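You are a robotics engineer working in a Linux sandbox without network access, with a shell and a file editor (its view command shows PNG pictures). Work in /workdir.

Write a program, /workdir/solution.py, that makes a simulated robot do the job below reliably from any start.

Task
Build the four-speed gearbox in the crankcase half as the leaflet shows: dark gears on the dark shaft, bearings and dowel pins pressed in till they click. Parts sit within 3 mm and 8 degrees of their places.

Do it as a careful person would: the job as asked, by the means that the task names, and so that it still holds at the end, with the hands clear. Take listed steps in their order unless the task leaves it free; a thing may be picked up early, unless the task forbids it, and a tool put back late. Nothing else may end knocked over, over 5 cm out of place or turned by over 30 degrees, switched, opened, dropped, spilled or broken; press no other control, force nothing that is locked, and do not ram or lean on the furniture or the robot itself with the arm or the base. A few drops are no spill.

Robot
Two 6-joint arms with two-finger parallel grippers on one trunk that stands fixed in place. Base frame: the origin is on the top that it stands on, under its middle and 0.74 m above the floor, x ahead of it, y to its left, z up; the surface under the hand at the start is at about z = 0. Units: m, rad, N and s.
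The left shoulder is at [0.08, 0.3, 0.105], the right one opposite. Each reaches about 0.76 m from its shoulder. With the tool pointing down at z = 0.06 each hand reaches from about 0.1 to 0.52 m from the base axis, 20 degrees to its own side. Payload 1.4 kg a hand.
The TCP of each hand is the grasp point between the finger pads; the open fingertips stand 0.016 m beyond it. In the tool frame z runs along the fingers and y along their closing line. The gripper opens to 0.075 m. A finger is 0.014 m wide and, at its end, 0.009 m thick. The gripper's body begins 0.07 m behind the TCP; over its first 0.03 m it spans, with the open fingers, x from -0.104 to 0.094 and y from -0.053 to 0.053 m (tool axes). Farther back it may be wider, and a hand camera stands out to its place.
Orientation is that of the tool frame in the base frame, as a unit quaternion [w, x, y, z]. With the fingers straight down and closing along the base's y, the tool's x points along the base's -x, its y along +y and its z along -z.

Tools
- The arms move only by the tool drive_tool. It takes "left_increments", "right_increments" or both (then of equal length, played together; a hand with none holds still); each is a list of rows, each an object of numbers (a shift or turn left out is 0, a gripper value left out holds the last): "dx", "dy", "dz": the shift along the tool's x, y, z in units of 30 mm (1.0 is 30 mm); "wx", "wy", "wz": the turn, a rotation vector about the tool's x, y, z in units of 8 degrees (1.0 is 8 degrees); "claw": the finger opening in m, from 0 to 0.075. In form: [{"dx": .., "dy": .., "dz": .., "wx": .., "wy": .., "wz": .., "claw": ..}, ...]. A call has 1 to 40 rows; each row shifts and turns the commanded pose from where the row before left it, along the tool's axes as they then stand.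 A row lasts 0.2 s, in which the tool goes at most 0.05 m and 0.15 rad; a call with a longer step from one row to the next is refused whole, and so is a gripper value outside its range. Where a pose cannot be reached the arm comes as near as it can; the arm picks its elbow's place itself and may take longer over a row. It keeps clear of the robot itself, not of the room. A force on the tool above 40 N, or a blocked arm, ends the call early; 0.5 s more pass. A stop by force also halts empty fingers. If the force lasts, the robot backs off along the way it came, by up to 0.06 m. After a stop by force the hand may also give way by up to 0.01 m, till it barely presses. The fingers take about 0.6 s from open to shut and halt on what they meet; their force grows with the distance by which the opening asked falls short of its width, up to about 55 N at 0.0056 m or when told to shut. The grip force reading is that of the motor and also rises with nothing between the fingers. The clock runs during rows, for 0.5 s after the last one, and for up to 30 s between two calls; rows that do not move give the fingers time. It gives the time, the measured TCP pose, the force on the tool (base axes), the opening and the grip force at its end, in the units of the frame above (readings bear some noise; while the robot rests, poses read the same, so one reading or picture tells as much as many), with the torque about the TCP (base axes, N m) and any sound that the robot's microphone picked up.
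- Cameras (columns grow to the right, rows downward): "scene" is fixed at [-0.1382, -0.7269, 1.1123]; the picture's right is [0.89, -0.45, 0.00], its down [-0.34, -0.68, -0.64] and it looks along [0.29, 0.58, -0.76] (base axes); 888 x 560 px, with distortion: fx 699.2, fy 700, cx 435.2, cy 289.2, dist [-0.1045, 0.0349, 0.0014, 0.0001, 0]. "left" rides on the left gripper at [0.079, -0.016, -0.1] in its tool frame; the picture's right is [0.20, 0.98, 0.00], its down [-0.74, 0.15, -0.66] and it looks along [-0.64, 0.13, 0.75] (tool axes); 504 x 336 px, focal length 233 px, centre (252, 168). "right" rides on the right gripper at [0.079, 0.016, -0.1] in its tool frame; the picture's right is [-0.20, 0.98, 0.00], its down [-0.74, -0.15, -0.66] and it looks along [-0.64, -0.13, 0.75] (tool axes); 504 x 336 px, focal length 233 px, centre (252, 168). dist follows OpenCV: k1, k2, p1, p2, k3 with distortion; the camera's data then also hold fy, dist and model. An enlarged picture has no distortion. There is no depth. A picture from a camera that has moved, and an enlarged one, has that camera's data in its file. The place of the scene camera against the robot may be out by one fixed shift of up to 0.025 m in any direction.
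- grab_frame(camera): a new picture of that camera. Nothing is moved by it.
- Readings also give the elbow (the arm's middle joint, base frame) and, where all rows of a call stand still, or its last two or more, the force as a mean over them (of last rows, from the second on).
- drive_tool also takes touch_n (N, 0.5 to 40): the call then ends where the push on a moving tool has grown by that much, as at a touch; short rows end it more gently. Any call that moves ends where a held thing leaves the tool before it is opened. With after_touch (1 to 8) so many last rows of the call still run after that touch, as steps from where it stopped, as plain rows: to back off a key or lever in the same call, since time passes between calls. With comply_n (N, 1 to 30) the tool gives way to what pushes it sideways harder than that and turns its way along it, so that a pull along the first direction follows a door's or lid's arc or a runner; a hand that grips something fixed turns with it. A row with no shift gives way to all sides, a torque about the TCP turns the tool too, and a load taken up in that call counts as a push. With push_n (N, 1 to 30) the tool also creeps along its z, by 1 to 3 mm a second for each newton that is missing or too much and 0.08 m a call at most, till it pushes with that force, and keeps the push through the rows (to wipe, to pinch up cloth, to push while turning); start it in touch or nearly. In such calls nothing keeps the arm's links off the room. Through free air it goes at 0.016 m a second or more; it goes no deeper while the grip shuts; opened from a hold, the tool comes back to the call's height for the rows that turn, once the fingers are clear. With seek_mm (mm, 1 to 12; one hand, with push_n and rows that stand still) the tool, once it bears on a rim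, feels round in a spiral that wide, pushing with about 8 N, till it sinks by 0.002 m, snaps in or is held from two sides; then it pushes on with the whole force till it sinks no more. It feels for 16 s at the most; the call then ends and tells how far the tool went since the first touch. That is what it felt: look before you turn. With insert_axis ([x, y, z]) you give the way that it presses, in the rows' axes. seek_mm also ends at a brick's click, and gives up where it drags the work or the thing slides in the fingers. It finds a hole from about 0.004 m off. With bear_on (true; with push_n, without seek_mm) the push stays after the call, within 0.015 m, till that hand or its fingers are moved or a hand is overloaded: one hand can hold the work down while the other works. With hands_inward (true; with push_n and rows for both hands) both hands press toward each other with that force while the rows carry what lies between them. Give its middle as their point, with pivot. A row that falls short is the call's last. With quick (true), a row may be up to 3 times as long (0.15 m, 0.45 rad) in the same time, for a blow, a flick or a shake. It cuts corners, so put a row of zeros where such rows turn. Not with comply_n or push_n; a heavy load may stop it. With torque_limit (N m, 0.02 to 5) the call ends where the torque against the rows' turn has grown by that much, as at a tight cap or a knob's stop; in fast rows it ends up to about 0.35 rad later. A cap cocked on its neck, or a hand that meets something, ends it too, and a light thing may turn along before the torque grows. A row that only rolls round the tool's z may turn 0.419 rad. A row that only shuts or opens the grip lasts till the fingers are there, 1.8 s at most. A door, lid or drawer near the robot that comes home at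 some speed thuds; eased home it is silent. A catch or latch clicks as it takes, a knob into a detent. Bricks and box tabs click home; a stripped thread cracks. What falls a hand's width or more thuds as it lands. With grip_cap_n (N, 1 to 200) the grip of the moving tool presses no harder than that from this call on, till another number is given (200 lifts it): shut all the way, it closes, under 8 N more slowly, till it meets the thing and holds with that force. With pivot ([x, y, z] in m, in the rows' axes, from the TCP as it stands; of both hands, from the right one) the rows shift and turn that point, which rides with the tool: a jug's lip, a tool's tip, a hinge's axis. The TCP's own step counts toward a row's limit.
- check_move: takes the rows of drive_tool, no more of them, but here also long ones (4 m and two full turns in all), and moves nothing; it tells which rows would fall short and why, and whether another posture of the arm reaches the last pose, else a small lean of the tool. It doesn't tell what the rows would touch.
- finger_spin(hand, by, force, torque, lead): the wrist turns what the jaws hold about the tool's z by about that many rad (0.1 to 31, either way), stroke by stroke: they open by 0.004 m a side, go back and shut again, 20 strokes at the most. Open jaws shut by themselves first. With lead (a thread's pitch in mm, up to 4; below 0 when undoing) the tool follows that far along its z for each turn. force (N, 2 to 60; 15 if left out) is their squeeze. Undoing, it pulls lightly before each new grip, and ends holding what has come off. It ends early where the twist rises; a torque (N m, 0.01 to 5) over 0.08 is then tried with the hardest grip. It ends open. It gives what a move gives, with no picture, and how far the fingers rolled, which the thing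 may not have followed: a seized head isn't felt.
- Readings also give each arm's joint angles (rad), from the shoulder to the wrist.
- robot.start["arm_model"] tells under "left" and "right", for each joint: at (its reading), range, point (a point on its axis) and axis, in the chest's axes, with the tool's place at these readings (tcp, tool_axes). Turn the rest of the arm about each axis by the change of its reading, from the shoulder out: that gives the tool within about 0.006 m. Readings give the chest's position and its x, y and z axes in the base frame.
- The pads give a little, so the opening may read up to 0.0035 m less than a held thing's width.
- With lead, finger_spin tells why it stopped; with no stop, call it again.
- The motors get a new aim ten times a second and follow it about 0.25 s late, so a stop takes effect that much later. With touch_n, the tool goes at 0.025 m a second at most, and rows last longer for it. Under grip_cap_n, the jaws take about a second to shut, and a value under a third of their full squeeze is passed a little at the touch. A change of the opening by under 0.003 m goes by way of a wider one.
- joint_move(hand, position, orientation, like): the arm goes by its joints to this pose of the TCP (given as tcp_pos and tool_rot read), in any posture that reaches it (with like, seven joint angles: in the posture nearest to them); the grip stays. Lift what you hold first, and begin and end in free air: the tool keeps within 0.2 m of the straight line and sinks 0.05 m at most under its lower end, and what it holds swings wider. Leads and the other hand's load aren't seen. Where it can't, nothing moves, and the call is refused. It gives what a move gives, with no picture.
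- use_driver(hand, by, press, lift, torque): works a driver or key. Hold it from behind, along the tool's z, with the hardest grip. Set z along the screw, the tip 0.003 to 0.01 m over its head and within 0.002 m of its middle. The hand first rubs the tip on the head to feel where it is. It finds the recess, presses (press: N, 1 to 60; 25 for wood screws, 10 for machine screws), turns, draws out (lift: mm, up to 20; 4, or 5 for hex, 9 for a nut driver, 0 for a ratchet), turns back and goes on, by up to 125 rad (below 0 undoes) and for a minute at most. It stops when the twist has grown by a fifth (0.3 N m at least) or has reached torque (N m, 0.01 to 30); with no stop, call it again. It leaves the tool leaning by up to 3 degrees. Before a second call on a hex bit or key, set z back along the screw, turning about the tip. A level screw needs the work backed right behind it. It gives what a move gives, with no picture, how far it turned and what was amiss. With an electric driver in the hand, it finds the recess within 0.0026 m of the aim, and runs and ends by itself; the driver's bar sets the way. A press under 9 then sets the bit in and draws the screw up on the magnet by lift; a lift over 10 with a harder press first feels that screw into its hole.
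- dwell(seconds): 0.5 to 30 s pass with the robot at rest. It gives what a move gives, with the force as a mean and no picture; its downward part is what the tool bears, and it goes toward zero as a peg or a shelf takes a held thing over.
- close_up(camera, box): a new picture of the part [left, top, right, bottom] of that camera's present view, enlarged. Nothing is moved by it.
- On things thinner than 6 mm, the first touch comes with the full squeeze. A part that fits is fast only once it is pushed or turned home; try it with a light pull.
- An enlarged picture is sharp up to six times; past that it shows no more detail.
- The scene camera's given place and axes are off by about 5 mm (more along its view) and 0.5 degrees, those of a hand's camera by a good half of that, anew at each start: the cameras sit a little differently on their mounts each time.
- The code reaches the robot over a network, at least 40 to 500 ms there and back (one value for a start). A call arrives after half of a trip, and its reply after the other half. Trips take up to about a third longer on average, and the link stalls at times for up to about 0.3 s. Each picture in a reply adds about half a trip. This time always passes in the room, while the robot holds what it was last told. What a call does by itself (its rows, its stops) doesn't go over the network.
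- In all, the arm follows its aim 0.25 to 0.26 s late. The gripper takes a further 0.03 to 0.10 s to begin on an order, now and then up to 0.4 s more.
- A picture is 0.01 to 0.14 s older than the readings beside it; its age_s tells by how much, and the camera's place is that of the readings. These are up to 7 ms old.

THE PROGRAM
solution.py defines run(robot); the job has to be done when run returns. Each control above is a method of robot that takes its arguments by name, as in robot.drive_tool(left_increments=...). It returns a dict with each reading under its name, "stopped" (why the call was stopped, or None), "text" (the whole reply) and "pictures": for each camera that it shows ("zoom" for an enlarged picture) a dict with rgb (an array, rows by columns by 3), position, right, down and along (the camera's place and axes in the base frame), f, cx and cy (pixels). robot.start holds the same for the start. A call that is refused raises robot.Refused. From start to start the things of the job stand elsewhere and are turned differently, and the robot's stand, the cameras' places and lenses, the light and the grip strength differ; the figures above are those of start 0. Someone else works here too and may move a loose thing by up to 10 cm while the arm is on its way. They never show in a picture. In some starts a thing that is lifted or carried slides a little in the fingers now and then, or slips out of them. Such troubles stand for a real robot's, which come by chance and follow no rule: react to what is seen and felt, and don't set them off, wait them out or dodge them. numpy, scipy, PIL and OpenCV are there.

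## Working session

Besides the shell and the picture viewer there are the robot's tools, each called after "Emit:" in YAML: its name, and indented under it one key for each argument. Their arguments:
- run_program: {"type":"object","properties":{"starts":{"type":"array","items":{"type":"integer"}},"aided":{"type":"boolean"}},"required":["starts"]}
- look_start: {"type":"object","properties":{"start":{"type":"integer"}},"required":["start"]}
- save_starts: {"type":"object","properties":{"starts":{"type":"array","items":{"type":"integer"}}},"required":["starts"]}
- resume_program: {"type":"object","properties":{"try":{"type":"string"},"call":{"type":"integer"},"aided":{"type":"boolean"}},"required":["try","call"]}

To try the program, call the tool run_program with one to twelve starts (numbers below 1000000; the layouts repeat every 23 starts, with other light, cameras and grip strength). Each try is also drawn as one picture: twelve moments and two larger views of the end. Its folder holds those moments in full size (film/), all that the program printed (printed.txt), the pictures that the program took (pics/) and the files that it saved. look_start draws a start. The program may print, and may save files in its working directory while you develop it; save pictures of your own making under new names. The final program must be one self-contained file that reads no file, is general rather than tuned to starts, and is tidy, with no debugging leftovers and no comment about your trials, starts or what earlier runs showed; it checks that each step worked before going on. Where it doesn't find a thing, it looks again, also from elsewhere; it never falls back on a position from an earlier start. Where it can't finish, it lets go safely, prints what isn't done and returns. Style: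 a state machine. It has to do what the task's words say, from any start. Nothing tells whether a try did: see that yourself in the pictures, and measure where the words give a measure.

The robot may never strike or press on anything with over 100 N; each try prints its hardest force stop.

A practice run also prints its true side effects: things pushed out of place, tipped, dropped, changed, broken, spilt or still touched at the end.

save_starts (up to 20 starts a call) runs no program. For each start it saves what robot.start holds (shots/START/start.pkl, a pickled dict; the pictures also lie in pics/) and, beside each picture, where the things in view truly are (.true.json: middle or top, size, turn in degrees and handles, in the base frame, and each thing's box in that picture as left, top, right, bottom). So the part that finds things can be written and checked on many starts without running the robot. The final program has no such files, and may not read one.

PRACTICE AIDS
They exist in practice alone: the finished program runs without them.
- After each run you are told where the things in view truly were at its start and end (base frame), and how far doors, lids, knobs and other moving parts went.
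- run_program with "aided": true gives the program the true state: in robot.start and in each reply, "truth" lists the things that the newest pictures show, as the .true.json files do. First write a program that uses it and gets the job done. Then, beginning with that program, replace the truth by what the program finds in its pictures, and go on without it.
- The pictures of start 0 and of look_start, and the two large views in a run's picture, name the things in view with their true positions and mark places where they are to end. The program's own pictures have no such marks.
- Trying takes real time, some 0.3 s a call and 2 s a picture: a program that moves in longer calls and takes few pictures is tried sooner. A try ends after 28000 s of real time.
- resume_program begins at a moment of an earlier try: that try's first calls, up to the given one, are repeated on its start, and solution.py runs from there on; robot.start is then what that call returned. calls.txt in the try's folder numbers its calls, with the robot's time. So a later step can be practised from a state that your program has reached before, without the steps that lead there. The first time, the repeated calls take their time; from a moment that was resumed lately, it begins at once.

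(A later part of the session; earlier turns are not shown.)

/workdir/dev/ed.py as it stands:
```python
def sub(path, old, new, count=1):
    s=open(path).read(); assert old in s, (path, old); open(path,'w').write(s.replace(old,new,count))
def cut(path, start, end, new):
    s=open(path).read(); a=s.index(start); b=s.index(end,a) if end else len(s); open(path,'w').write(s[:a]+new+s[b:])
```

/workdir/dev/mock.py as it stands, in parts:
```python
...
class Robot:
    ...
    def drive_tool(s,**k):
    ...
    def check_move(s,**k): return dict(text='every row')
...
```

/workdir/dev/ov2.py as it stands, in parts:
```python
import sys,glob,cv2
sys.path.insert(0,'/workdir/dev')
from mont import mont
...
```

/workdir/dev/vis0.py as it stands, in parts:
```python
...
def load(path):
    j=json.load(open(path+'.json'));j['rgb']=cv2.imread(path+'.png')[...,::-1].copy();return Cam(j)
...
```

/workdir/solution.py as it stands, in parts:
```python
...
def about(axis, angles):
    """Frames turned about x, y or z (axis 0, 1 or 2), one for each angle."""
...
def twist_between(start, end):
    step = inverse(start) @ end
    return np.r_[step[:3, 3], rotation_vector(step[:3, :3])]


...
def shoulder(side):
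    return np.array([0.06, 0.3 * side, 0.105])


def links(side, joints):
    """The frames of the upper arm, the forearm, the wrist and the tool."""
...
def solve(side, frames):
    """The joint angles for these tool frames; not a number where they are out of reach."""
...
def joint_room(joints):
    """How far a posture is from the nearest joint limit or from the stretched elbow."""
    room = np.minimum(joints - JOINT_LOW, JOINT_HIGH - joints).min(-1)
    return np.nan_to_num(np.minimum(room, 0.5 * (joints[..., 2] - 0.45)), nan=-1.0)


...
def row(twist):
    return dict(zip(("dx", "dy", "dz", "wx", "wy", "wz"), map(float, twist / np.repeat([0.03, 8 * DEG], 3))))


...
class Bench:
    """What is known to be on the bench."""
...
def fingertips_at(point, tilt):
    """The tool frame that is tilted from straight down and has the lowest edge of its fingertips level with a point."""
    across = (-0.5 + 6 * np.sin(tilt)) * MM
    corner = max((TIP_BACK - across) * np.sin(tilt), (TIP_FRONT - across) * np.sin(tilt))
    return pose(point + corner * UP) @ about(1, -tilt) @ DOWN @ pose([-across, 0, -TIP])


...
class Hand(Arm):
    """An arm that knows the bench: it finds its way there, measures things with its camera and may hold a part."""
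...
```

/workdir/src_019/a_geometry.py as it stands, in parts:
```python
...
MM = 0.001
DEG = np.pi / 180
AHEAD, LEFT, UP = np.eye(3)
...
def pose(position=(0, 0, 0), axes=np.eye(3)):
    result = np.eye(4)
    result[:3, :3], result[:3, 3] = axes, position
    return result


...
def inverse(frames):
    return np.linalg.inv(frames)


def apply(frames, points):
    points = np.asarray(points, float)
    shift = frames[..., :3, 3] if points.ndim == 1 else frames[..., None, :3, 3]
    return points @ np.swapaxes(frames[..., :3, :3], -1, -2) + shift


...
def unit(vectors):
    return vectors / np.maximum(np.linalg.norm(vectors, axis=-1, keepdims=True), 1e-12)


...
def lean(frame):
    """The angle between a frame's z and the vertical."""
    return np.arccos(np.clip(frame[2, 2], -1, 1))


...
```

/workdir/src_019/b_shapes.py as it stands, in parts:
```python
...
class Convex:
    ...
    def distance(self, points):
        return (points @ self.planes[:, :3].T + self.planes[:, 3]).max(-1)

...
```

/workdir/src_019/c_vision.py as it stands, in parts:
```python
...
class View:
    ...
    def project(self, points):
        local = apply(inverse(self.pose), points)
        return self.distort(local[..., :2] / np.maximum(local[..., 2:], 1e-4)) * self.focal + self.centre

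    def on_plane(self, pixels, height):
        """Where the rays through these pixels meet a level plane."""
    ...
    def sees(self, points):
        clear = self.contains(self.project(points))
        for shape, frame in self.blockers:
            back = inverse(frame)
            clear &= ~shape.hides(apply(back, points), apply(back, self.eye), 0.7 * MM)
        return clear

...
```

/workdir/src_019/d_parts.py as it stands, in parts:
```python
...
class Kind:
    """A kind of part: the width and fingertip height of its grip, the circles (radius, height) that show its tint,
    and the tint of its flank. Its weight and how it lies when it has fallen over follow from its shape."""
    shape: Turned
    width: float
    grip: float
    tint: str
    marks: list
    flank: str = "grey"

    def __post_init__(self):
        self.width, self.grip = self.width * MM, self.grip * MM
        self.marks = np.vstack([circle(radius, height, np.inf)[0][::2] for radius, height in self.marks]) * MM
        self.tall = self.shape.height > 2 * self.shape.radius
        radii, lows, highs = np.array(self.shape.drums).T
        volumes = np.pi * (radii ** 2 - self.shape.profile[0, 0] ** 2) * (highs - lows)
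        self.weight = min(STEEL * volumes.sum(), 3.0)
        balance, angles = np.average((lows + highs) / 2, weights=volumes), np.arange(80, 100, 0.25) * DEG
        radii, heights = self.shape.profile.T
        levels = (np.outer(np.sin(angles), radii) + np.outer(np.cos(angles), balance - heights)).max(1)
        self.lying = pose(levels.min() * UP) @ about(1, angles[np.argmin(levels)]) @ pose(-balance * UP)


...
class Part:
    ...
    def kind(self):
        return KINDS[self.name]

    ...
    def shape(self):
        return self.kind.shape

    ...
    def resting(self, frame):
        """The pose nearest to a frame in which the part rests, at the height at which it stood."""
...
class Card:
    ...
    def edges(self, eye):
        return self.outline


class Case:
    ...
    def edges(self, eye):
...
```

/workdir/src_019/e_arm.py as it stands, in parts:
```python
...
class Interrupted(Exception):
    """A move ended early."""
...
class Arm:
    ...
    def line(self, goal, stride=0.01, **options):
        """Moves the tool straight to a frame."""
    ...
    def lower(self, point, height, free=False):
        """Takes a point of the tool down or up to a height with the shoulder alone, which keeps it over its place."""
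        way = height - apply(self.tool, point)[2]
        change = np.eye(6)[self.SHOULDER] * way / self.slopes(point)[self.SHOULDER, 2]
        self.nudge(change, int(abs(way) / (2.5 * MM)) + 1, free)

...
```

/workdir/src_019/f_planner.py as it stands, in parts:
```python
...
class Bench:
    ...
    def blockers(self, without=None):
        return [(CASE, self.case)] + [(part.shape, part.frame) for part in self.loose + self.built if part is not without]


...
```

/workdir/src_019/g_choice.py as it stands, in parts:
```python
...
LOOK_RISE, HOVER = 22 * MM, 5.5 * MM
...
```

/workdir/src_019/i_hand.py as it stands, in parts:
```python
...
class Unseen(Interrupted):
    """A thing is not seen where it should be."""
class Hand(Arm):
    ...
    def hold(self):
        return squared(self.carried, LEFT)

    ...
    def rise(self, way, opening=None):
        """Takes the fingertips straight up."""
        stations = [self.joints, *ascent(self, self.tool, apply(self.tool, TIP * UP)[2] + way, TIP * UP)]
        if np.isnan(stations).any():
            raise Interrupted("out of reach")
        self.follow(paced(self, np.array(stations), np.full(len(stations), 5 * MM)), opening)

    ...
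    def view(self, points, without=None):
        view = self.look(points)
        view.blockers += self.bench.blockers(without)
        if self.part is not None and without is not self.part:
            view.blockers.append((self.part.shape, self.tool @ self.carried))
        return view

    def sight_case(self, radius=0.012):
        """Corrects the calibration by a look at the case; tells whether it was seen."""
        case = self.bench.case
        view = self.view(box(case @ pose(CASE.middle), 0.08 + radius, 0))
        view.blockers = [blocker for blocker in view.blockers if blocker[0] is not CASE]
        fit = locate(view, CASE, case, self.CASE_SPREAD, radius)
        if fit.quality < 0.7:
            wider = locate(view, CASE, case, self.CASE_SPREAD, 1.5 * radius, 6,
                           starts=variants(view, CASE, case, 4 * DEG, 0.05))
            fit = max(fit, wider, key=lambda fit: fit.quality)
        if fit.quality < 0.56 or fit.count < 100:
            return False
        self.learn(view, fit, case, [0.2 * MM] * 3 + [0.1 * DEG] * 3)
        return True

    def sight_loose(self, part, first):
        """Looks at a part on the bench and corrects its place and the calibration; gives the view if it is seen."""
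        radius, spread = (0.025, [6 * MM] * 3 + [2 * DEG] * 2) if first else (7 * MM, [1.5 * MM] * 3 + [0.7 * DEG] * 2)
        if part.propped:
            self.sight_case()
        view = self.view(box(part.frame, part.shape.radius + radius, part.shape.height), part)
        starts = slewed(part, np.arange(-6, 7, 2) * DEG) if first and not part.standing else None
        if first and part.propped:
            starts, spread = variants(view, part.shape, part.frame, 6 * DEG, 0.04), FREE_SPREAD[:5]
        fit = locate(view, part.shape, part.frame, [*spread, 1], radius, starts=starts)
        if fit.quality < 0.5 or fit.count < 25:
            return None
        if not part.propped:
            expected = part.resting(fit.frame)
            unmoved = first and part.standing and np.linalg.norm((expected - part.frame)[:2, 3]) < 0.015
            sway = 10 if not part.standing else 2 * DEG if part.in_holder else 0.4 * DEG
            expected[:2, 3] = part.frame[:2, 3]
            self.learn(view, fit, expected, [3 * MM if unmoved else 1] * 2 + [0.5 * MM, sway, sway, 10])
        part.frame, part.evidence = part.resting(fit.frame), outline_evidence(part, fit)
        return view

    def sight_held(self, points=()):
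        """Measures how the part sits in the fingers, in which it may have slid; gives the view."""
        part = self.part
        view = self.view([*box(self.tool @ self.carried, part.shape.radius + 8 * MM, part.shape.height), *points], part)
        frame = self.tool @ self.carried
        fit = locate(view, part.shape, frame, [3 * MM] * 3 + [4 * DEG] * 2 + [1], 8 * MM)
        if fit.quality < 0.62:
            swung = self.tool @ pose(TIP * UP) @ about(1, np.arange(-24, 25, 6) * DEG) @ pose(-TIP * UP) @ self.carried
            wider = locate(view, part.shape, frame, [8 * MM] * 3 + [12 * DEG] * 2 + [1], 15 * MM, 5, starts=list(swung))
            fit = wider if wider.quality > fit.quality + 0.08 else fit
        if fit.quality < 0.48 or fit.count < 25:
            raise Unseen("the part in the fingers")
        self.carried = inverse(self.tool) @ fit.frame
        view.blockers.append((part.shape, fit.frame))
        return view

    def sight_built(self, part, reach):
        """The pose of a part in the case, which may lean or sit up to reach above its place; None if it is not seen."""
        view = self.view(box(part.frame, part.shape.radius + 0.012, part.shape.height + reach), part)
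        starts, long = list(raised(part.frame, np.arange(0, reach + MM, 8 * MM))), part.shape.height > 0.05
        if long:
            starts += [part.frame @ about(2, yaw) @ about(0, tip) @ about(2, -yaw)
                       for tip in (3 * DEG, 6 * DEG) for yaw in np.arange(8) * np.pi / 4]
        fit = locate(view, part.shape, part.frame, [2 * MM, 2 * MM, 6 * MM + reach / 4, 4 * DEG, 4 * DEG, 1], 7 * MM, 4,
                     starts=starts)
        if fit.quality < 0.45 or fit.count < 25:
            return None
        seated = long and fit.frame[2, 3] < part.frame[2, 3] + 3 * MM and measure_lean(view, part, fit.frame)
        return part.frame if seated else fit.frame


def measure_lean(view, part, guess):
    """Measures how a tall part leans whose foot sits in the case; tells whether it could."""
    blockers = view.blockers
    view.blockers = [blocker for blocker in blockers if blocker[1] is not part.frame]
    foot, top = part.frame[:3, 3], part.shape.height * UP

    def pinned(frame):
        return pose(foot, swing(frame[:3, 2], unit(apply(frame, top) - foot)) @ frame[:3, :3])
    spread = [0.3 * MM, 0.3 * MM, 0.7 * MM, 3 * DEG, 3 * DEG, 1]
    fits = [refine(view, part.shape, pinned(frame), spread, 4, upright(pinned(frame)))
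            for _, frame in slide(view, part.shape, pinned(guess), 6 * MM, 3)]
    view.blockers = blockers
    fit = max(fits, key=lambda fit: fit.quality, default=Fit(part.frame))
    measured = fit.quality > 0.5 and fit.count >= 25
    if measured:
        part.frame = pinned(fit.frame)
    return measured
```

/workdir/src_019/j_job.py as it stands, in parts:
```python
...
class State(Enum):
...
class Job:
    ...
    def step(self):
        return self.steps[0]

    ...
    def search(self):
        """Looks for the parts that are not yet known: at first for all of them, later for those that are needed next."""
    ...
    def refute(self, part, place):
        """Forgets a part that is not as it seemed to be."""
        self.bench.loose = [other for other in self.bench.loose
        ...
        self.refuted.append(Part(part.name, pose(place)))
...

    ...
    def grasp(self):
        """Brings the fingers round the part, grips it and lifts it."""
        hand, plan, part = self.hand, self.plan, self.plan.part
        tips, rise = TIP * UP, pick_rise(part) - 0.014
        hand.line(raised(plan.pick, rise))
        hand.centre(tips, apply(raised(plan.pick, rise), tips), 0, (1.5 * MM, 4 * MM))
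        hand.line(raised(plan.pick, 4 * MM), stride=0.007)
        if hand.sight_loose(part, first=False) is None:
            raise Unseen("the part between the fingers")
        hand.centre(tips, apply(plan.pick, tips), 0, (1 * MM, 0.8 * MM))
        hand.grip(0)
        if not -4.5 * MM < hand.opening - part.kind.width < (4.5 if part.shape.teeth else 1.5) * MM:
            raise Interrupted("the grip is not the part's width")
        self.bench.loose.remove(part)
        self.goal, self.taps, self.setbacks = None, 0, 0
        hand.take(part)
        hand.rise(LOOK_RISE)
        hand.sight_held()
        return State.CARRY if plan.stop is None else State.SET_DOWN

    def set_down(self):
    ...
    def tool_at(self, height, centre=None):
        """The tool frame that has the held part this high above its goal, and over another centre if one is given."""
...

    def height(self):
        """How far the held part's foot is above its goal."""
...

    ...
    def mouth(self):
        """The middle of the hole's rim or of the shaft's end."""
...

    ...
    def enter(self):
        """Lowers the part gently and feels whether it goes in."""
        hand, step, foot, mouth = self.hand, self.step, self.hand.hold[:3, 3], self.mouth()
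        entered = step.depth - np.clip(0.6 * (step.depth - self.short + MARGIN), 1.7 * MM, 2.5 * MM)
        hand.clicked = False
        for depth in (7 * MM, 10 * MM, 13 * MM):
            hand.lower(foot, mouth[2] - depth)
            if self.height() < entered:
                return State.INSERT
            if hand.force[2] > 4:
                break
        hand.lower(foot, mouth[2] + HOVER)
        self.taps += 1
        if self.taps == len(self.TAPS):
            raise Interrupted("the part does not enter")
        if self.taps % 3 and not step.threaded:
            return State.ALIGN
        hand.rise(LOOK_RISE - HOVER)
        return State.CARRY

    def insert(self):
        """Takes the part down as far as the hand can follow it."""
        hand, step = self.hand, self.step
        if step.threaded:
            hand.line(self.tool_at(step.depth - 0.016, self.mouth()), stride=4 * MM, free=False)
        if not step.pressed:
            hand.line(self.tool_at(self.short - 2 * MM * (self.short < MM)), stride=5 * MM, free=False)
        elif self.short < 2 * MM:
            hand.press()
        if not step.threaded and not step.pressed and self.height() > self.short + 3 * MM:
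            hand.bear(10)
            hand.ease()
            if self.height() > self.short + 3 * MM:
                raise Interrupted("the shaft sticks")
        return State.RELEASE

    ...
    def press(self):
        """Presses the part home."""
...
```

```bash
cd /workdir; cat dev/ed.py; cat src/a_geometry.py | sed -n 1,100p | grep -E "^def |\"\"\"" | head -50; awk '$1>=396 && $1<=460' runs/020_start28/log.txt | cut -c1-330 | head -60
```

```text
def sub(path, old, new, count=1):
    s=open(path).read(); assert old in s, (path, old); open(path,'w').write(s.replace(old,new,count))
def cut(path, start, end, new):
    s=open(path).read(); a=s.index(start); b=s.index(end,a) if end else len(s); open(path,'w').write(s[:a]+new+s[b:])
"""Builds the four-speed gearbox in the crankcase half, in the leaflet's order."""
def rotation(vector):
def rotation_vector(matrix):
def pose(position=(0, 0, 0), axes=np.eye(3)):
def about(axis, angles):
    """Frames turned about x, y or z (axis 0, 1 or 2), one for each angle."""
def raised(frames, heights):
    """The frames moved straight up, by one height or by one each."""
def inverse(frames):
def apply(frames, points):
def nudged(frame, twist):
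    """The frame shifted and turned along its own axes."""
def twist_between(start, end):
def unit(vectors):
def swing(start, end):
    """The shortest rotation that takes one direction into another."""
def lean(frame):
    """The angle between a frame's z and the vertical."""
def upright(frame):
    """The frame with its z swung into the vertical."""
def squared(frame, side):
    """The frame spun about its z till its y points as nearly as it can along a direction."""
def heading(vector):
def between(start, end, shares):
    """Frames along the straight way from one frame to another."""
 396  856.6   contact line miss [-0.2  0.1  2. ] F [-0.2 -0.9  4.3]
 396  856.6   height 0.0
 396  856.6 RELEASE 
 399  861.7 CHECK 
 400  861.7   fit Case q0.82 n350 d [-0.   0.3 -1.2] [-0.1  0.   0.1] at [376.  105.2  -1.2] z [0.  0.1]
 401  861.7   fit yellow bright gear q0.71 n208 d [-0.4  0.   1.6] [-0.2 -0.8 -0.8] at [375.7 105.   66.6] z [-0.2  0.8]
 401  861.7    
 401  861.7 CHOOSE ('blue dark gear', 'main')
 401  861.7   plan left  cost 13.6 tilt -16.0 spin -12.0 from [137.2 380.6] 
 401  861.7 APPROACH 
 404  884.5   EXC Interrupted('something holds the hand back') ['approach:2153', 'travel:1840', 'follow:2626', 'follow:956', 'check_free:967']
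 404  884.5 RECOVER 
 408  889.6 CHOOSE ('blue dark gear', 'main')
 408  889.6   plan left  cost 19.0 tilt -34.0 spin 48.0 from [137.2 380.6] 
 408  889.6 APPROACH 
 412  908.8   fit blue dark gear q0.60 n307 d [ 2.   1.4 -0.5] [ 0.2 -0.  11.8] at [139.2 382.1  -0.5] z [ 0.  -0.2]
 412  908.8   rival blue bright gear 47 own 92
 413  908.8   REACH left hand would fall short: row 1 (row 1: the arm would meet the robot's body; short by 0.055 m and 0.0 rad; another posture of the arm reaches the last pose)
 413  908.8   EXC Interrupted('the robot would be in its own way') ['approach:2165']
 413  908.8 RECOVER 
 418  916.1 CHOOSE ('blue dark gear', 'main')
 418  916.1   plan left  cost 18.1 tilt -34.0 spin 12.0 from [137.6 381.3] 
 418  916.1 APPROACH 
 422  936.0   fit blue dark gear q0.64 n307 d [-0.8  0.5 -0.3] [-0.1  0.1  0.7] at [136.8 381.8  -0.3] z [-0.   0.2]
 422  936.0   rival blue bright gear 35 own 115
 423  936.0   REACH left hand would fall short: row 1 (row 1: the arm would meet the robot's body; short by 0.019 m and 0.0 rad; no clear posture reaches the last pose from here; it does with the tool turned by [-0.209, -0.035, 0.14] rad about the base axes)
 423  936.0   EXC Interrupted('the robot would be in its own way') ['approach:2165']
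 423  936.0 RECOVER 
 428  942.4 CHOOSE ('blue dark gear', 'main')
 428  942.4   plan left  cost inf tilt -46.0 spin -180.0 from [136.9 381.7] 
 428  942.4 CHOOSE ('blue dark gear', 'main')
 428  942.4   plan left  cost 11.6 tilt -10.0 spin 0.0 from [136.9 381.7] 
 428  942.4 APPROACH 
 431  975.2   EXC Interrupted('something holds the hand back') ['approach:2153', 'travel:1840', 'follow:2626', 'follow:956', 'check_free:967']
 431  975.2 RECOVER 
 435  980.1 CHOOSE ('blue dark gear', 'main')
 435  980.1   plan left  cost 17.5 tilt -34.0 spin 48.0 from [136.9 381.7] 
 435  980.1 APPROACH 
 439 1000.9   fit blue dark gear q0.60 n307 d [ 0.9 -0.3 -0.1] [ 0.2  0.  -0.6] at [137.8 381.4  -0.1] z [ 0.1 -0.2]
 439 1000.9   rival blue bright gear 56 own 93
 440 1000.9   REACH left hand would fall short: row 1 (row 1: the arm would meet the robot's body; short by 0.054 m and 0.0 rad; another posture of the arm reaches the last pose)
 440 1000.9   EXC Interrupted('the robot would be in its own way') ['approach:2165']
 440 1000.9 RECOVER 
 445 1007.9 CHOOSE ('blue dark gear', 'main')
 445 1007.9   plan left  cost 17.5 tilt -34.0 spin -12.0 from [137.6 381.4] 
 445 1007.9 APPROACH 
 448 1029.2   EXC Interrupted('something holds the hand back') ['approach:2153', 'travel:1840', 'follow:2626', 'follow:956', 'check_free:967']
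 448 1029.2 RECOVER 
 452 1034.8 CHOOSE ('blue dark gear', 'main')
 452 1034.8   plan left relay [228. -85.   0.] True cost 24.6 tilt -28.0 spin 24.0 from [137.6 381.4] 
 452 1034.8 APPROACH 
 456 1055.4   fit blue dark gear q0.61 n308 d [-0.6  0.1 -0.2] [0.  0.6 0.4] at [137.  381.5  -0.2] z [0.5 0.3]
 456 1055.4   rival blue bright gear 27 own 101
 457 1055.4   REACH left hand would fall short: row 1 (row 1: the arm would meet the robot's body; short by 0.031 m and 0.017 rad; no clear posture reaches the last pose from here; it does with the tool turned by [-0.209, -0.087, 0.122] rad about the base axes)
 457 1055.4   EXC Interrupted('the robot would be in its own way') ['approach:2165']
 457 1055.4 RECOVER 
```

```bash
cd /workdir; cat > /tmp/e1.py <<'E'
import sys; sys.path.insert(0,'/workdir/dev')
from ed import *
D,I,J='src/d_parts.py','src/i_hand.py','src/j_job.py'
sub(D,'''    and the tint of its flank. Its weight and how it lies when it has fallen over follow from its shape."""''',
'''    and the tint of its flank. Its weight and how it lies when it has fallen over follow from its shape. A slight part
    is too small for its size in a picture to tell its distance."""''')
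sub(D,'''        self.tall = self.shape.height > 2 * self.shape.radius
''','''        self.tall, self.slight = self.shape.height > 2 * self.shape.radius, self.shape.radius < 6 * MM
''')
sub(I,'''        if fit.quality < 0.5 or fit.count < 25:
            return None
        if not part.propped:
            expected''','''        if fit.quality < (0.5 if not part.kind.slight else 0.45 if first else 0.33) or fit.count < 25:
            return None
        if part.kind.slight and not part.propped:
            middle = apply(fit.frame, part.shape.middle)
            level = apply(part.resting(fit.frame), part.shape.middle)[2]
            fit.frame = pose(view.on_plane(view.project(middle), level) - middle) @ fit.frame
            fit.frame = pose(apply(fit.frame, part.shape.middle), part.resting(fit.frame)[:3, :3]) @ pose(-part.shape.middle)
        elif not part.propped:
            expected''')
sub(I,'''            raise Unseen("the part in the fingers")
''','''            raise Unseen("the part in the fingers")
        if part.kind.slight and lean(inverse(frame) @ fit.frame) < 8 * DEG:
            fit.frame = pose(likeliest_shift(view, *apply(np.array([frame, fit.frame]), part.shape.middle))) @ frame
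''')
sub(I,'''        if fit.quality < 0.45 or fit.count < 25:
            return None
        seated''','''        if fit.quality < 0.45 or fit.count < 25 or fit.frame[2, 3] < part.frame[2, 3] - (6 if long else 3.5) * MM:
            return None
        seated''')
sub(I,'''def measure_lean(''','''def likeliest_shift(view, expected, seen):
    """How a held part has moved that lies somewhere on the line of sight to seen: hardly at all, or straight up or down."""
    shifts = seen - expected + np.outer(np.arange(-15, 15, 0.1) * MM, unit(seen - view.eye))
    misses = (shifts / (0.7 * MM)) ** 2
    return shifts[np.argmin(misses[:, :2].sum(1) + np.minimum(misses[:, 2], 4 + misses[:, 2] / 30))]


def measure_lean(''')
E
python3 /tmp/e1.py; sed -n '/^def apply/,/^def nudged/p' src/a_geometry.py; cat > /tmp/c.py <<'E'
import sys,re,glob,numpy as np,collections
np.set_printoptions(precision=1,suppress=True)
D=collections.defaultdict(list)
for f in sorted(glob.glob('/workdir/runs/0[12][0-9]_start*/log.txt')):
    if int(f.split('/')[3][:3])<13: continue
    st=''
    for l in open(f):
        m=re.match(r'\s*\d+\s+[\d.]+ ([A-Z_]+)',l)
        if m: st=m.group(1)
        m=re.search(r'fit (.*?) q([\d.]+) n(\d+) d \[(.*?)\] \[(.*?)\]',l)
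        if m and m.group(1)!='Case' and float(m.group(2))>0.45 and st in('CHECK','INSPECT'):
            D[m.group(1)].append((float(m.group(4).split()[2]),f.split('/')[3],int(l[:5])))
for k,v in D.items(): v.sort(); print(k,len(v),v[:2],v[-1])
E
python3 /tmp/c.py
```

```text
def apply(frames, points):
    points = np.asarray(points, float)
    shift = frames[..., :3, 3] if points.ndim == 1 else frames[..., None, :3, 3]
    return points @ np.swapaxes(frames[..., :3, :3], -1, -2) + shift


def nudged(frame, twist):
bearing 69 [(-0.4, '014_start2', 64), (0.2, '015_start1', 161)] (5.2, '015_start11', 92)
main shaft 121 [(-2.2, '020_start15', 141), (-1.7, '020_start59', 170)] (0.5, '020_start16', 207)
counter shaft 109 [(-2.2, '014_start2', 158), (-1.8, '014_start3', 170)] (1.7, '015_start0', 344)
white bright gear 31 [(0.8, '014_start4', 347), (0.9, '015_start1', 272)] (2.8, '020_start15', 193)
kick shaft 215 [(-2.4, '015_start7', 213), (-2.2, '014_start5', 705)] (3.9, '018_start36', 751)
red dark gear 37 [(-0.8, '018_start36', 252), (-0.6, '014_start10', 299)] (5.2, '015_start1', 332)
red bright gear 29 [(0.0, '018_start36', 278), (0.2, '015_start8', 312)] (2.5, '014_start5', 767)
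yellow dark gear 29 [(1.0, '014_start10', 388), (1.0, '014_start2', 322)] (2.4, '020_start20', 342)
yellow bright gear 29 [(-0.2, '018_start36', 331), (0.1, '014_start6', 327)] (2.4, '015_start7', 326)
blue dark gear 26 [(0.6, '018_start36', 358), (0.8, '015_start10', 373)] (2.3, '020_start17', 406)
blue bright gear 26 [(0.4, '014_start2', 426), (1.0, '014_start4', 568)] (2.5, '015_start7', 384)
spacer ring 52 [(0.1, '020_start14', 466), (0.2, '020_start59', 450)] (1.4, '020_start16', 580)
bronze bush 115 [(-0.0, '014_start4', 958), (0.4, '020_start14', 493)] (1.6, '020_start17', 572)
shift drum 160 [(-4.3, '020_start14', 553), (-3.8, '015_start1', 645)] (1.5, '018_start36', 857)
dowel pin 49 [(-15.3, '020_start22', 772), (-8.8, '020_start22', 792)] (6.9, '020_start22', 757)
```

```bash
cd /workdir; cat > /tmp/e2.py <<'E'
import sys; sys.path.insert(0,'/workdir/dev')
from ed import *
D,I,J='src/d_parts.py','src/i_hand.py','src/j_job.py'
cut(I,'''            middle = apply(fit.frame, part.shape.middle)
            level''','''        elif not part.propped:
            expected''','''            seen, resting = apply(np.array([fit.frame, part.resting(fit.frame)]), part.kind.grip * UP)
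            fit.frame = pose(view.on_plane(view.project(seen), resting[2]) - seen) @ fit.frame
''')
sub(I,'''    def sight_case(self''','''    def could_see(self, part):
        """Whether nothing on the bench should hide much of a part from the camera."""
        self.lens.pose, self.lens.blockers = self.tool @ self.mount, self.bench.blockers(part)
        outline, _ = part.shape.edges(apply(inverse(part.frame), self.lens.eye))
        return self.lens.sees(apply(part.frame, outline)).mean() > 0.65

    def sight_case(self''')
sub(J,'''        if hand.sight_loose(part, first=False) is None:
            raise''','''        if hand.could_see(part) and hand.sight_loose(part, first=False) is None:
            if part.propped:
                self.refute(part, part.place)
            raise''')
sub(J,'''        hand.rise(LOOK_RISE)
        hand.sight_held()
''','''        hand.rise(LOOK_RISE)
        with suppress(Unseen):
            hand.sight_held()
''')
sub(J,'''                break
        hand.lower(foot, mouth[2] + HOVER)
        self.taps += 1
        if self.taps == len(self.TAPS):
            raise Interrupted("the part does not enter")
        if self.taps % 3 and not step.threaded:
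            return State.ALIGN
''','''                break
        return self.back_off()

    def back_off(self):
        """Lifts a part off the rim that it has met, for another try."""
        hand = self.hand
        hand.lower(hand.hold[:3, 3], self.mouth()[2] + HOVER)
        self.taps += 1
        if self.taps == len(self.TAPS):
            raise Interrupted("the part does not enter")
        if self.taps % 3 and not self.step.threaded:
            return State.ALIGN
''')
sub(J,'''        hand, step = self.hand, self.step
        if step.threaded:
            hand.line(self.tool_at(step.depth - 0.016, self.mouth()), stride=4 * MM, free=False)
        if not step.pressed:
            hand.line(self.tool_at(self.short - 2 * MM * (self.short < MM)), stride=5 * MM, free=False)
        elif self.short < 2 * MM:
            hand.press()
''','''        hand, step, slight = self.hand, self.step, self.hand.part.kind.slight
        if step.threaded:
            hand.line(self.tool_at(step.depth - 0.016, self.mouth()), stride=4 * MM, free=False)
        if step.pressed and self.short < 2 * MM:
            hand.press()
        elif slight or not step.pressed:
            hand.line(self.tool_at(self.short - 2 * MM * (self.short < MM or slight)), stride=5 * MM, free=False)
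        if slight and not hand.clicked and self.height() > 4.5 * MM:
            return self.back_off()
''')
E
python3 /tmp/e2.py; grep -n "def squared" -A5 src/a_geometry.py; sed -n 1,200p dev/t6.py; python3 dev/t6.py 020_start28 402 404 | cut -c1-220; awk '$1>=452 && $1<=480' runs/020_start28/log.txt | cut -c1-200 | tail -22
```

```text
87:def squared(frame, side):
88-    """The frame spun about its z till its y points as nearly as it can along a direction."""
89-    x, y = side @ frame[:3, :2]
90-    return frame @ about(2, np.arctan2(-x, y))
91-
92-
from st import *
run=sys.argv[1];a,b=int(sys.argv[2]),int(sys.argv[3]);job=load_state(run,state_after(run,a)-1)
rec={r[0]:r for r in pickle.load(open(f'/workdir/runs/{run}/rec.pkl','rb'))}
calls={int(l.split()[0]):l.split()[-1] for l in open(f'/workdir/runs/{run}/calls.txt') if l.strip()}
for c in range(a,b+1):
    arm=arm_at(run,c);h=next(x for x in job.hands if x.name==arm)
    if c in rec:
        _,hn,cmd,P,F,T,st=rec[c];q=solve(h.side,P)
        print(c,hn[0],(P[:3,3]*1000).round(1),'q',np.degrees(q).round(1),'lead',((solve(h.side,cmd)-q)*1000).round(),'F',F,st or '')
    elif calls.get(c) in('close_up','grab_frame'):
        v=hand_view(job,run,c,arm);print(c,'  pic',(h.reading[:3,3]*1000).round(1),'q',np.degrees(h.joints).round(1),'age',json.load(open(pic_of(run,c)+'.json')).get('age_s'))
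    else: print(c,calls.get(c))
402 joint_move
403 l [119.6 384.7 109.3] q [-22.5 -23.1 130.8  83.3 101.  -33.5] lead [  -2.   57.  203. -238.  -15.  -16.] F [0.4, -0.9, 1.1] 
404 joint_move
 452 1034.8 CHOOSE ('blue dark gear', 'main')
 452 1034.8   plan left relay [228. -85.   0.] True cost 24.6 tilt -28.0 spin 24.0 from [137.6 381.4] 
 452 1034.8 APPROACH 
 456 1055.4   fit blue dark gear q0.61 n308 d [-0.6  0.1 -0.2] [0.  0.6 0.4] at [137.  381.5  -0.2] z [0.5 0.3]
 456 1055.4   rival blue bright gear 27 own 101
 457 1055.4   REACH left hand would fall short: row 1 (row 1: the arm would meet the robot's body; short by 0.031 m and 0.017 rad; no clear posture reaches the last pose from here; it does with the to
 457 1055.4   EXC Interrupted('the robot would be in its own way') ['approach:2165']
 457 1055.4 RECOVER 
 462 1061.6 RETIRE 
 463 1066.0 Not done: blue dark gear (main) is not in place.
 463 1066.0 calib left [-1.6  2.1 -0.9  0.1  2.  -0.6] [ 5.3 19.1 15.7 15.7  8.8 10.2] [ 0.   0.4  0.5  2.3 -1.1  1.1 -0.3  0.6  0.1 -0.1 -0.1  0.1  0.8] [28.7  6.4 -3.2] [ 0.2 -1.2 -0. ]
 463 1066.0 calib right [-0.9 -4.7 -3.1 -3.1 -1.5 -2.3] [ 4.8 18.8 16.5 16.3  9.3  8.3] [ 0.  -0.   0.1  0.   1.  -3.3 -0.2  0.4 -0.2 -0.2  0.1  0.   0.9] [12.9  8.5 -2.1] [-0.  -0.5  0. ]
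```

```bash
cd /workdir; grep -n -A12 "CHOOSE ('blue dark" runs/014_start5/log.txt | grep -E "plan|EXC|REACH|hold|GRASP" | cut -c1-220 | head; echo; grep -h -B3 "holds the hand back" runs/020_start{19,35,22}/log.txt | cut -c1-170; cat dev/w10.py | head -30; grep -h REACH runs/0*/log.txt | cut -c1-150 | wc -l
```

```text
 551 1084.9 CHOOSE ('spacer ring', 'counter')
 551 1084.9   plan right  cost 12.0 tilt 30.0 spin 132.0 from [ 131.4 -146. ] 
 551 1084.9 APPROACH 
 553 1109.9   EXC Interrupted('something holds the hand back') ['approach:2153', 'travel:1840', 'follow:2626', 'follow:956', 'check_free:967']
--
  41  320.6 CHOOSE ('bearing', 'main')
  41  320.6   plan left  cost 10.2 tilt 25.0 spin -60.0 from [ 310.4 -202.5] 
  41  320.6 APPROACH 
  43  355.7   EXC Interrupted('something holds the hand back') ['approach:2153', 'travel:1840', 'follow:2626', 'follow:956', 'check_free:967']
--
  47  359.9 CHOOSE ('bearing', 'main')
  47  359.9   plan left  cost 10.8 tilt 30.0 spin -84.0 from [ 310.4 -202.5] 
  47  359.9 APPROACH 
  49  393.7   EXC Interrupted('something holds the hand back') ['approach:2153', 'travel:1840', 'follow:2626', 'follow:956', 'check_free:967']
--
 685 1348.3   centre False 7 [-4.3 -0.3] h 0.1
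 687 1349.6   fit dowel pin q0.66 n108 d [-1.1 -0.8 -0.1] [ 0.  -0.4  0.4] at [463.1  77.   -0.1] z [-0.4  0.1]
 694 1357.6   centre False 7 [ 1.4 -1.4] h -0.7
 696 1360.4   EXC Interrupted('something holds the hand back') ['grasp:2184', 'rise:1824', 'follow:2626', 'follow:956', 'check_free:967']
from st import *
job=load_state('015_start9',6);b=job.bench;b.loose=[];h=job.hands[0];rng=np.random.default_rng(0)
park=np.array([-0.6,-0.3,1.1,1.5,np.pi/2,0]);over=vantage(h,apply(b.case,CASE.middle),0.18)
for i in range(40):
    r=rng.uniform(.085,.17);a=rng.uniform(-1.2,1.2);name=rng.choice(['red dark gear','dowel pin','kick shaft','shift drum','white bright gear'])
    part=Part(name,pose(h.foot[:3,3]*[1,1,0]+r*np.array([np.cos(a),np.sin(a),0])));b.loose=[part]
    if r*np.cos(a)<0.036+part.shape.radius and abs(r*np.sin(a))<0.1+part.shape.radius*.7: continue
    holds=holds_of(part);R=rate_loose(h,part,holds,part);tl=TILTS
    c=R.cost+((tl[:,None]-8*DEG)/(18*DEG))**2;k,s=np.unravel_index(c.argmin(),c.shape)
    out=f'{name:18s} r{r*1000:.0f} az{np.degrees(a):.0f} cost {c.min():.1f} tilt {np.degrees(tl[k]):.0f}'
    if np.isfinite(c.min()):
        goal=h.joints_for(raised(R.frames[s]@inverse(holds[k]),pick_rise(part)));B=h.balls(pick_opening(part.kind))
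        for q0,q1 in ((park,goal),(over,goal),(goal,over)):
            h.joints=q0;p=route(h,b,q1,B,TIP*UP,False)
            out+=f' | n{len(p)} jr{joint_room(p).min():.2f} self{self_room(1,p,B).min()*1000:.0f}'
        out+=f' end {self_room(1,goal,B)*1000:.0f}'
    print(out)
6
```

```bash
cd /workdir; python3 - <<'E'
import json,glob,numpy as np
for s in range(23):
    T={}
    for f in glob.glob(f'shots/{s}/pics/*.true.json'):
        j=json.load(open(f)); 
        for t in (j if isinstance(j,list) else j.get('things',j.get('truth',[]))):
            c=t.get('centre') or t.get('middle') or t.get('top')
            if c: T[t['name'],round(c[0],3),round(c[1],3)]=c
    r=sorted((round(1000*min(np.hypot(c[0]-.06,abs(c[1])-.3),9)),k[0][:14],round(c[0]*1000),round(c[1]*1000)) for k,c in T.items())
    print(s,len(T),r[:2])
E
```

```text
0 16 [(172, 'blue-ringed da', 232, 308), (172, 'bronze bush', 127, -142)]
1 16 [(143, 'shaft bearing', 148, -187), (190, 'yellow-ringed ', 181, 154)]
2 16 [(140, 'bronze bush', 126, -424), (164, 'blue-ringed br', 222, -275)]
3 16 [(173, 'spacer ring', 225, -351), (177, 'spacer ring', 165, -442)]
4 16 [(166, 'red-ringed bri', 217, 245), (183, 'spacer ring', 210, -195)]
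5 16 [(121, 'shaft bearing', 172, -254), (184, 'bronze bush', 200, -181)]
6 16 [(163, 'red-ringed bri', 178, -188), (215, 'shaft bearing', 252, -396)]
7 16 [(227, 'bronze bush', 239, -440), (227, 'shaft bearing', 228, -148)]
8 16 [(189, 'blue-ringed da', 125, -122), (245, 'yellow-ringed ', 269, -172)]
9 16 [(95, 'red-ringed dar', 147, 339), (147, 'shaft bearing', 196, 243)]
10 16 [(170, 'spacer ring', 170, -429), (189, 'shaft bearing', 243, -349)]
11 16 [(145, 'yellow-ringed ', 137, -177), (153, 'shaft bearing', 178, -397)]
12 16 [(120, 'blue-ringed da', 150, 379), (236, 'white-ringed b', 295, 321)]
13 16 [(94, 'bronze bush', 138, -353), (169, 'blue-ringed da', 211, -223)]
14 16 [(154, 'spacer ring', 209, -263), (172, 'yellow-ringed ', 200, -200)]
15 16 [(146, 'spacer ring', 205, -314), (155, 'yellow-ringed ', 196, -225)]
16 16 [(132, 'yellow-ringed ', 172, -230), (213, 'bronze bush', 188, -470)]
17 16 [(150, 'spacer ring', 181, -211), (197, 'yellow-ringed ', 237, 213)]
18 16 [(132, 'blue-ringed da', 187, -335), (188, 'spacer ring', 171, -452)]
19 16 [(147, 'spacer ring', 124, -168), (166, 'blue-ringed da', 216, 357)]
20 16 [(156, 'yellow-ringed ', 167, 414), (200, 'white-ringed b', 234, 201)]
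21 16 [(129, 'blue-ringed da', 189, 302), (176, 'red-ringed bri', 204, 199)]
22 16 [(117, 'red-ringed bri', 152, 227), (163, 'bronze bush', 67, -137)]
```

```bash
cd /workdir; python3 dev/t6.py 020_start19 552 554 | cut -c1-200; python3 dev/t6.py 020_start35 42 53 | cut -c1-200;  python3 dev/t6.py 020_start22 677 697 | cut -c1-200; awk '$1>=673 && $1<=700' runs/020_start22/log.txt | cut -c1-170 | tail -18
```

```text
552 joint_move
553 r [ 131.5 -180.5   78. ] q [ 40.5 -26.8 135.9  76.5  60.2 -94.1] lead [   2.   24.  113. -146.   11.    7.] F [0.6, 0.2, 1.3] 
554 r [ 134.2 -178.4   77.6] q [ 40.5 -26.8 135.9  75.6  60.3 -94.1] lead [   3.   24.  112. -131.   10.    7.] F [0.0, -0.4, 1.3] 
42 joint_move
43 l [426.5 -44.6 167.7] q [44.4 39.5 43.5 67.7 94.9  4.9] lead [ 363.  381. -200. -111.  -37.   25.] F [-2.1, 6.7, -2.2] 
44 l [426.6 -44.5 167.8] q [44.4 39.2 43.9 67.4 94.8  4.8] lead [ 363.  385. -208. -105.  -36.   25.] F [-1.3, 5.4, -2.8] 
45 l [426.6 -44.5 168. ] q [44.4 39.3 43.7 67.5 95.   4.9] lead [ 363.  384. -204. -108.  -38.   23.] F [1.1, 4.7, 1.1] 
46 l [474.9 127.6 292.9] q [23.5 34.3 21.6 86.6 93.5  3.6] lead [ 372.  139.  195. -213.   27.   34.] F [-1.9, 0.9, -0.5] 
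47 joint_move
48 joint_move
49 l [427.8 -61.7 223.5] q [44.6 38.6 34.5 68.8 87.9 -9. ] lead [ 329.  194.  275. -364. -131. -154.] F [0.2, 7.2, -0.4] 
50 l [427.9 -61.7 223.5] q [44.6 38.7 34.4 68.8 87.9 -9. ] lead [ 330.  194.  277. -365. -131. -154.] F [0.8, 7.1, 0.9] 
51 l [429.7 -60.2 223.6] q [44.5 38.7 34.4 68.8 88.5 -9. ] lead [ 331.  193.  278. -365. -142. -154.] F [3.0, 5.7, 2.1] 
52 l [443.4  43.4 307.1] q [34.2 34.4 19.9 83.6 89.9 -4.3] lead [ 187.   72.  176. -233.  -22.  -91.] F [0.6, -0.7, -1.0] 
53 joint_move
677 check_move
678 l [472.8  58.   48.3] q [28.3 55.2 40.3 77.5 91.7 30.1] lead [-2. 21.  7. 31. 11. -1.] F [-1.2, 1.3, -0.2] 
679 l [479.8  53.3  58. ] q [28.4 55.4 37.7 77.6 91.7 30.1] lead [ 0. -9. 42. 29.  1. -2.] F [-1.3, 0.1, -1.2] 
680 l [480.3  52.2  44.1] q [28.5 56.9 38.  76.8 91.6 30.2] lead [ 1. 11. -5. 76.  2. -2.] F [-4.3, 1.8, -0.7] 
681 l [479.1  52.2  43.3] q [28.5 57.1 37.8 77.1 91.6 30.1] lead [  1. -11.   1.  71.   2.  -0.] F [-0.3, 0.3, -0.2] 
682 l [477.2  53.5  46.2] q [28.5 56.5 38.3 77.4 91.6 30.1] lead [  1. -30. -12.  72.   1.  -1.] F [3.4, -1.1, -1.4] 
683 l [467.7  58.4  37.2] q [28.5 56.4 40.6 77.9 91.6 30.2] lead [  1.  -5. -45.  61.   1.  -2.] F [1.0, -1.1, -1.3] 
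684 l [467.2  58.7  52. ] q [28.6 54.2 41.3 78.  91.7 30.2] lead [  1. -17. -13.  11.   0.  -1.] F [2.8, -2.4, -0.2] 
685 l [465.3  61.4  48.4] q [28.5 54.2 42.2 78.  92.1 30.2] lead [  2.  -3. -20.  14.  14.  -1.] F [2.3, -1.7, 0.6] 
686 l [467.4  59.8  35.9] q [28.4 54.7 44.1 75.6 91.4 30.1] lead [ -3.  18.  12. -12. -10.  -7.] F [-0.2, -0.4, 0.6] 
687   pic [467.3  59.6  35.6] q [28.4 54.6 44.3 75.4 91.4 30.2] age 0.044
688 l [469.9  57.1  29.9] q [28.5 55.9 43.3 75.1 91.5 30.2] lead [ 0.  5. 16. -9. -0. -1.] F [-2.1, 2.1, 0.3] 
689 l [465.5  58.9  34.9] q [28.6 55.8 42.3 77.1 91.6 30.2] lead [ -0. -30.  15.   3.  -1.  -1.] F [2.7, -1.3, -0.9] 
690 l [468.8  56.6  31.8] q [28.6 56.4 41.9 76.4 91.5 30.2] lead [ 1. 11.  5. -7.  3. -1.] F [-3.8, 2.5, -0.9] 
691 l [465.2  58.3  33.7] q [28.7 56.6 41.2 77.9 91.7 30.3] lead [  0. -12.  11.   4.   0.  -2.] F [-0.9, -0.4, -0.9] 
692 l [469.   58.2  32.8] q [28.7 56.7 41.2 77.1 92.2 30.2] lead [ 2. 16. -0. -8. 12. -1.] F [-3.9, 2.8, -1.6] 
693 l [467.1  59.7  27.9] q [28.7 57.2 41.2 77.4 92.3 30.2] lead [ 2.  7. -5.  2. -1. -1.] F [1.3, -1.0, 0.7] 
694 l [469.6  58.9  30.4] q [28.6 56.7 41.6 76.7 92.3 30.1] lead [  3. -28.  -7.  -0.   0.  -0.] F [2.4, -1.0, 0.2] 
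695 l [469.1  58.8  30.5] q [28.7 56.7 41.6 76.7 92.4 30.2] lead [  2. -26.  -9.  -1.  -2.  -1.] F [1.2, -0.1, 0.6] 
696 l [494.5  45.5  58.7] q [28.6 57.  34.6 75.8 92.2 30.2] lead [  3.  35. -37. 153.   2.  -1.] F [-4.4, 1.4, -1.8] 
697 l [494.5  45.5  58.5] q [28.6 57.  34.7 75.8 92.2 30.2] lead [  3.  36. -39. 154.   2.  -1.] F [-4.6, 2.3, -2.0] 
 673 1312.8   fit dowel pin q0.45 n97 d [ 1.3  1.6 -6.8] [  0.5  -0.2 -15.9] at [327.  199.1  34.2] z [0.1 0.6]
 673 1312.8    
 673 1312.8 CHOOSE ('dowel pin', 'far pin')
 673 1312.8   plan left relay [196.  45.   0.] True cost 21.2 tilt 0.0 spin -0.0 from [459.7  79.4] 
 673 1312.8 APPROACH 
 676 1338.8   fit dowel pin q0.61 n111 d [ 5.1 -0.7 -3.9] [-0.6  0.3  0.4] at [464.7  78.6  -3.9] z [0.5 0.5]
 677 1338.8    
 677 1338.8 GRASP 
 685 1348.3   centre False 7 [-4.3 -0.3] h 0.1
 687 1349.6   fit dowel pin q0.66 n108 d [-1.1 -0.8 -0.1] [ 0.  -0.4  0.4] at [463.1  77.   -0.1] z [-0.4  0.1]
 694 1357.6   centre False 7 [ 1.4 -1.4] h -0.7
 696 1360.4   EXC Interrupted('something holds the hand back') ['grasp:2184', 'rise:1824', 'follow:2626', 'follow:956', 'check_free:967']
 696 1360.4 RECOVER 
 699 1364.4 SET_DOWN 
 699 1364.4   route 21 [58 55 54 53 50 48 46 44 41 37 37 37 37 37 37 33 29 29 29 29 22]
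```

```bash
cd /workdir; cat dev/build.py; cat > dev/probe.py <<'E'

import time, pickle, re
def run(robot):
    rng = np.random.default_rng(int(abs(robot.start["left_tcp_pos"][0]) * 1e5))
    bench = Bench(); hands = [Hand(robot, n, bench) for n in ("left", "right")]
    out, t0 = [], time.time()
    robot.drive_tool(left_increments=[{"claw": 0.055}], right_increments=[{"claw": 0.055}])
    while time.time() - t0 < 600 and len(out) < 1500:
        h = hands[len(out) % 2]
        r, az = rng.uniform(0.06, 0.16), rng.uniform(-1.5, 1.5)
        z = rng.choice([0.0025, 0.0025, 0.0025, 0.013, 0.035, 0.06, 0.085, 0.13])
        P = shoulder(h.side) * [1, 1, 0] + [r * np.cos(az), r * np.sin(az), z]
        F = pose(P) @ about(2, rng.uniform(-np.pi, np.pi)) @ fingertips_at(np.zeros(3), rng.uniform(-46, 58) * DEG)
        q = solve(h.side, F)
        if not joint_room(q) > 0.02: continue
        d = unit((P - shoulder(h.side)) * [1, 1, 0])
        shifts = np.r_[0.2, 0.15, np.arange(0.11, -0.001, -0.005)]
        frames = np.array([pose(d * s) @ F for s in shifts])
        qs = solve(h.side, frames)
        if not joint_room(qs).min() > 0.01: continue
        safe = qs[0].copy(); safe[1:4] = [0.436, 1.36, 1.358]
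        chain = [links(h.side, (h.joints + safe) / 2)[-1], links(h.side, safe)[-1], *frames]
        rows, c = [], h.commanded
        for f in chain:
            rows.append(row(twist_between(c, f))); c = f
        try: text = robot.check_move(**{h.name + "_increments": rows})["text"]
        except robot.Refused as e: text = "REFUSED " + str(e)
        out.append((h.side, qs, text))
        if len(out) % 50 == 0: pickle.dump(out, open("probe.pkl", "wb"))
    pickle.dump(out, open("probe.pkl", "wb")); print(len(out), time.time() - t0)
E
cp solution.py /tmp/solution_020.py; cat src/*.py dev/probe.py > solution.py; python3 -c "import solution"
```

```text
import glob,sys
src='\n\n\n'.join(open(f).read().rstrip('\n') for f in sorted(glob.glob('/workdir/src/*.py')))+'\n'
if len(sys.argv)>1 and sys.argv[1]=='final': open('/workdir/solution.py','w').write(src);sys.exit()
opts=dict(VERBOSE=0,STOP_AFTER=0,DROP={});extra=''
for a in sys.argv[1:]:
    if '=' in a: k,v=a.split('=',1);opts[k]=eval(v)
    else: extra+=open(a).read()
open('/workdir/solution.py','w').write(src+''.join(f'{k}={v!r}\n' for k,v in opts.items())+open('/workdir/dev/hooks.py').read()+extra)
```

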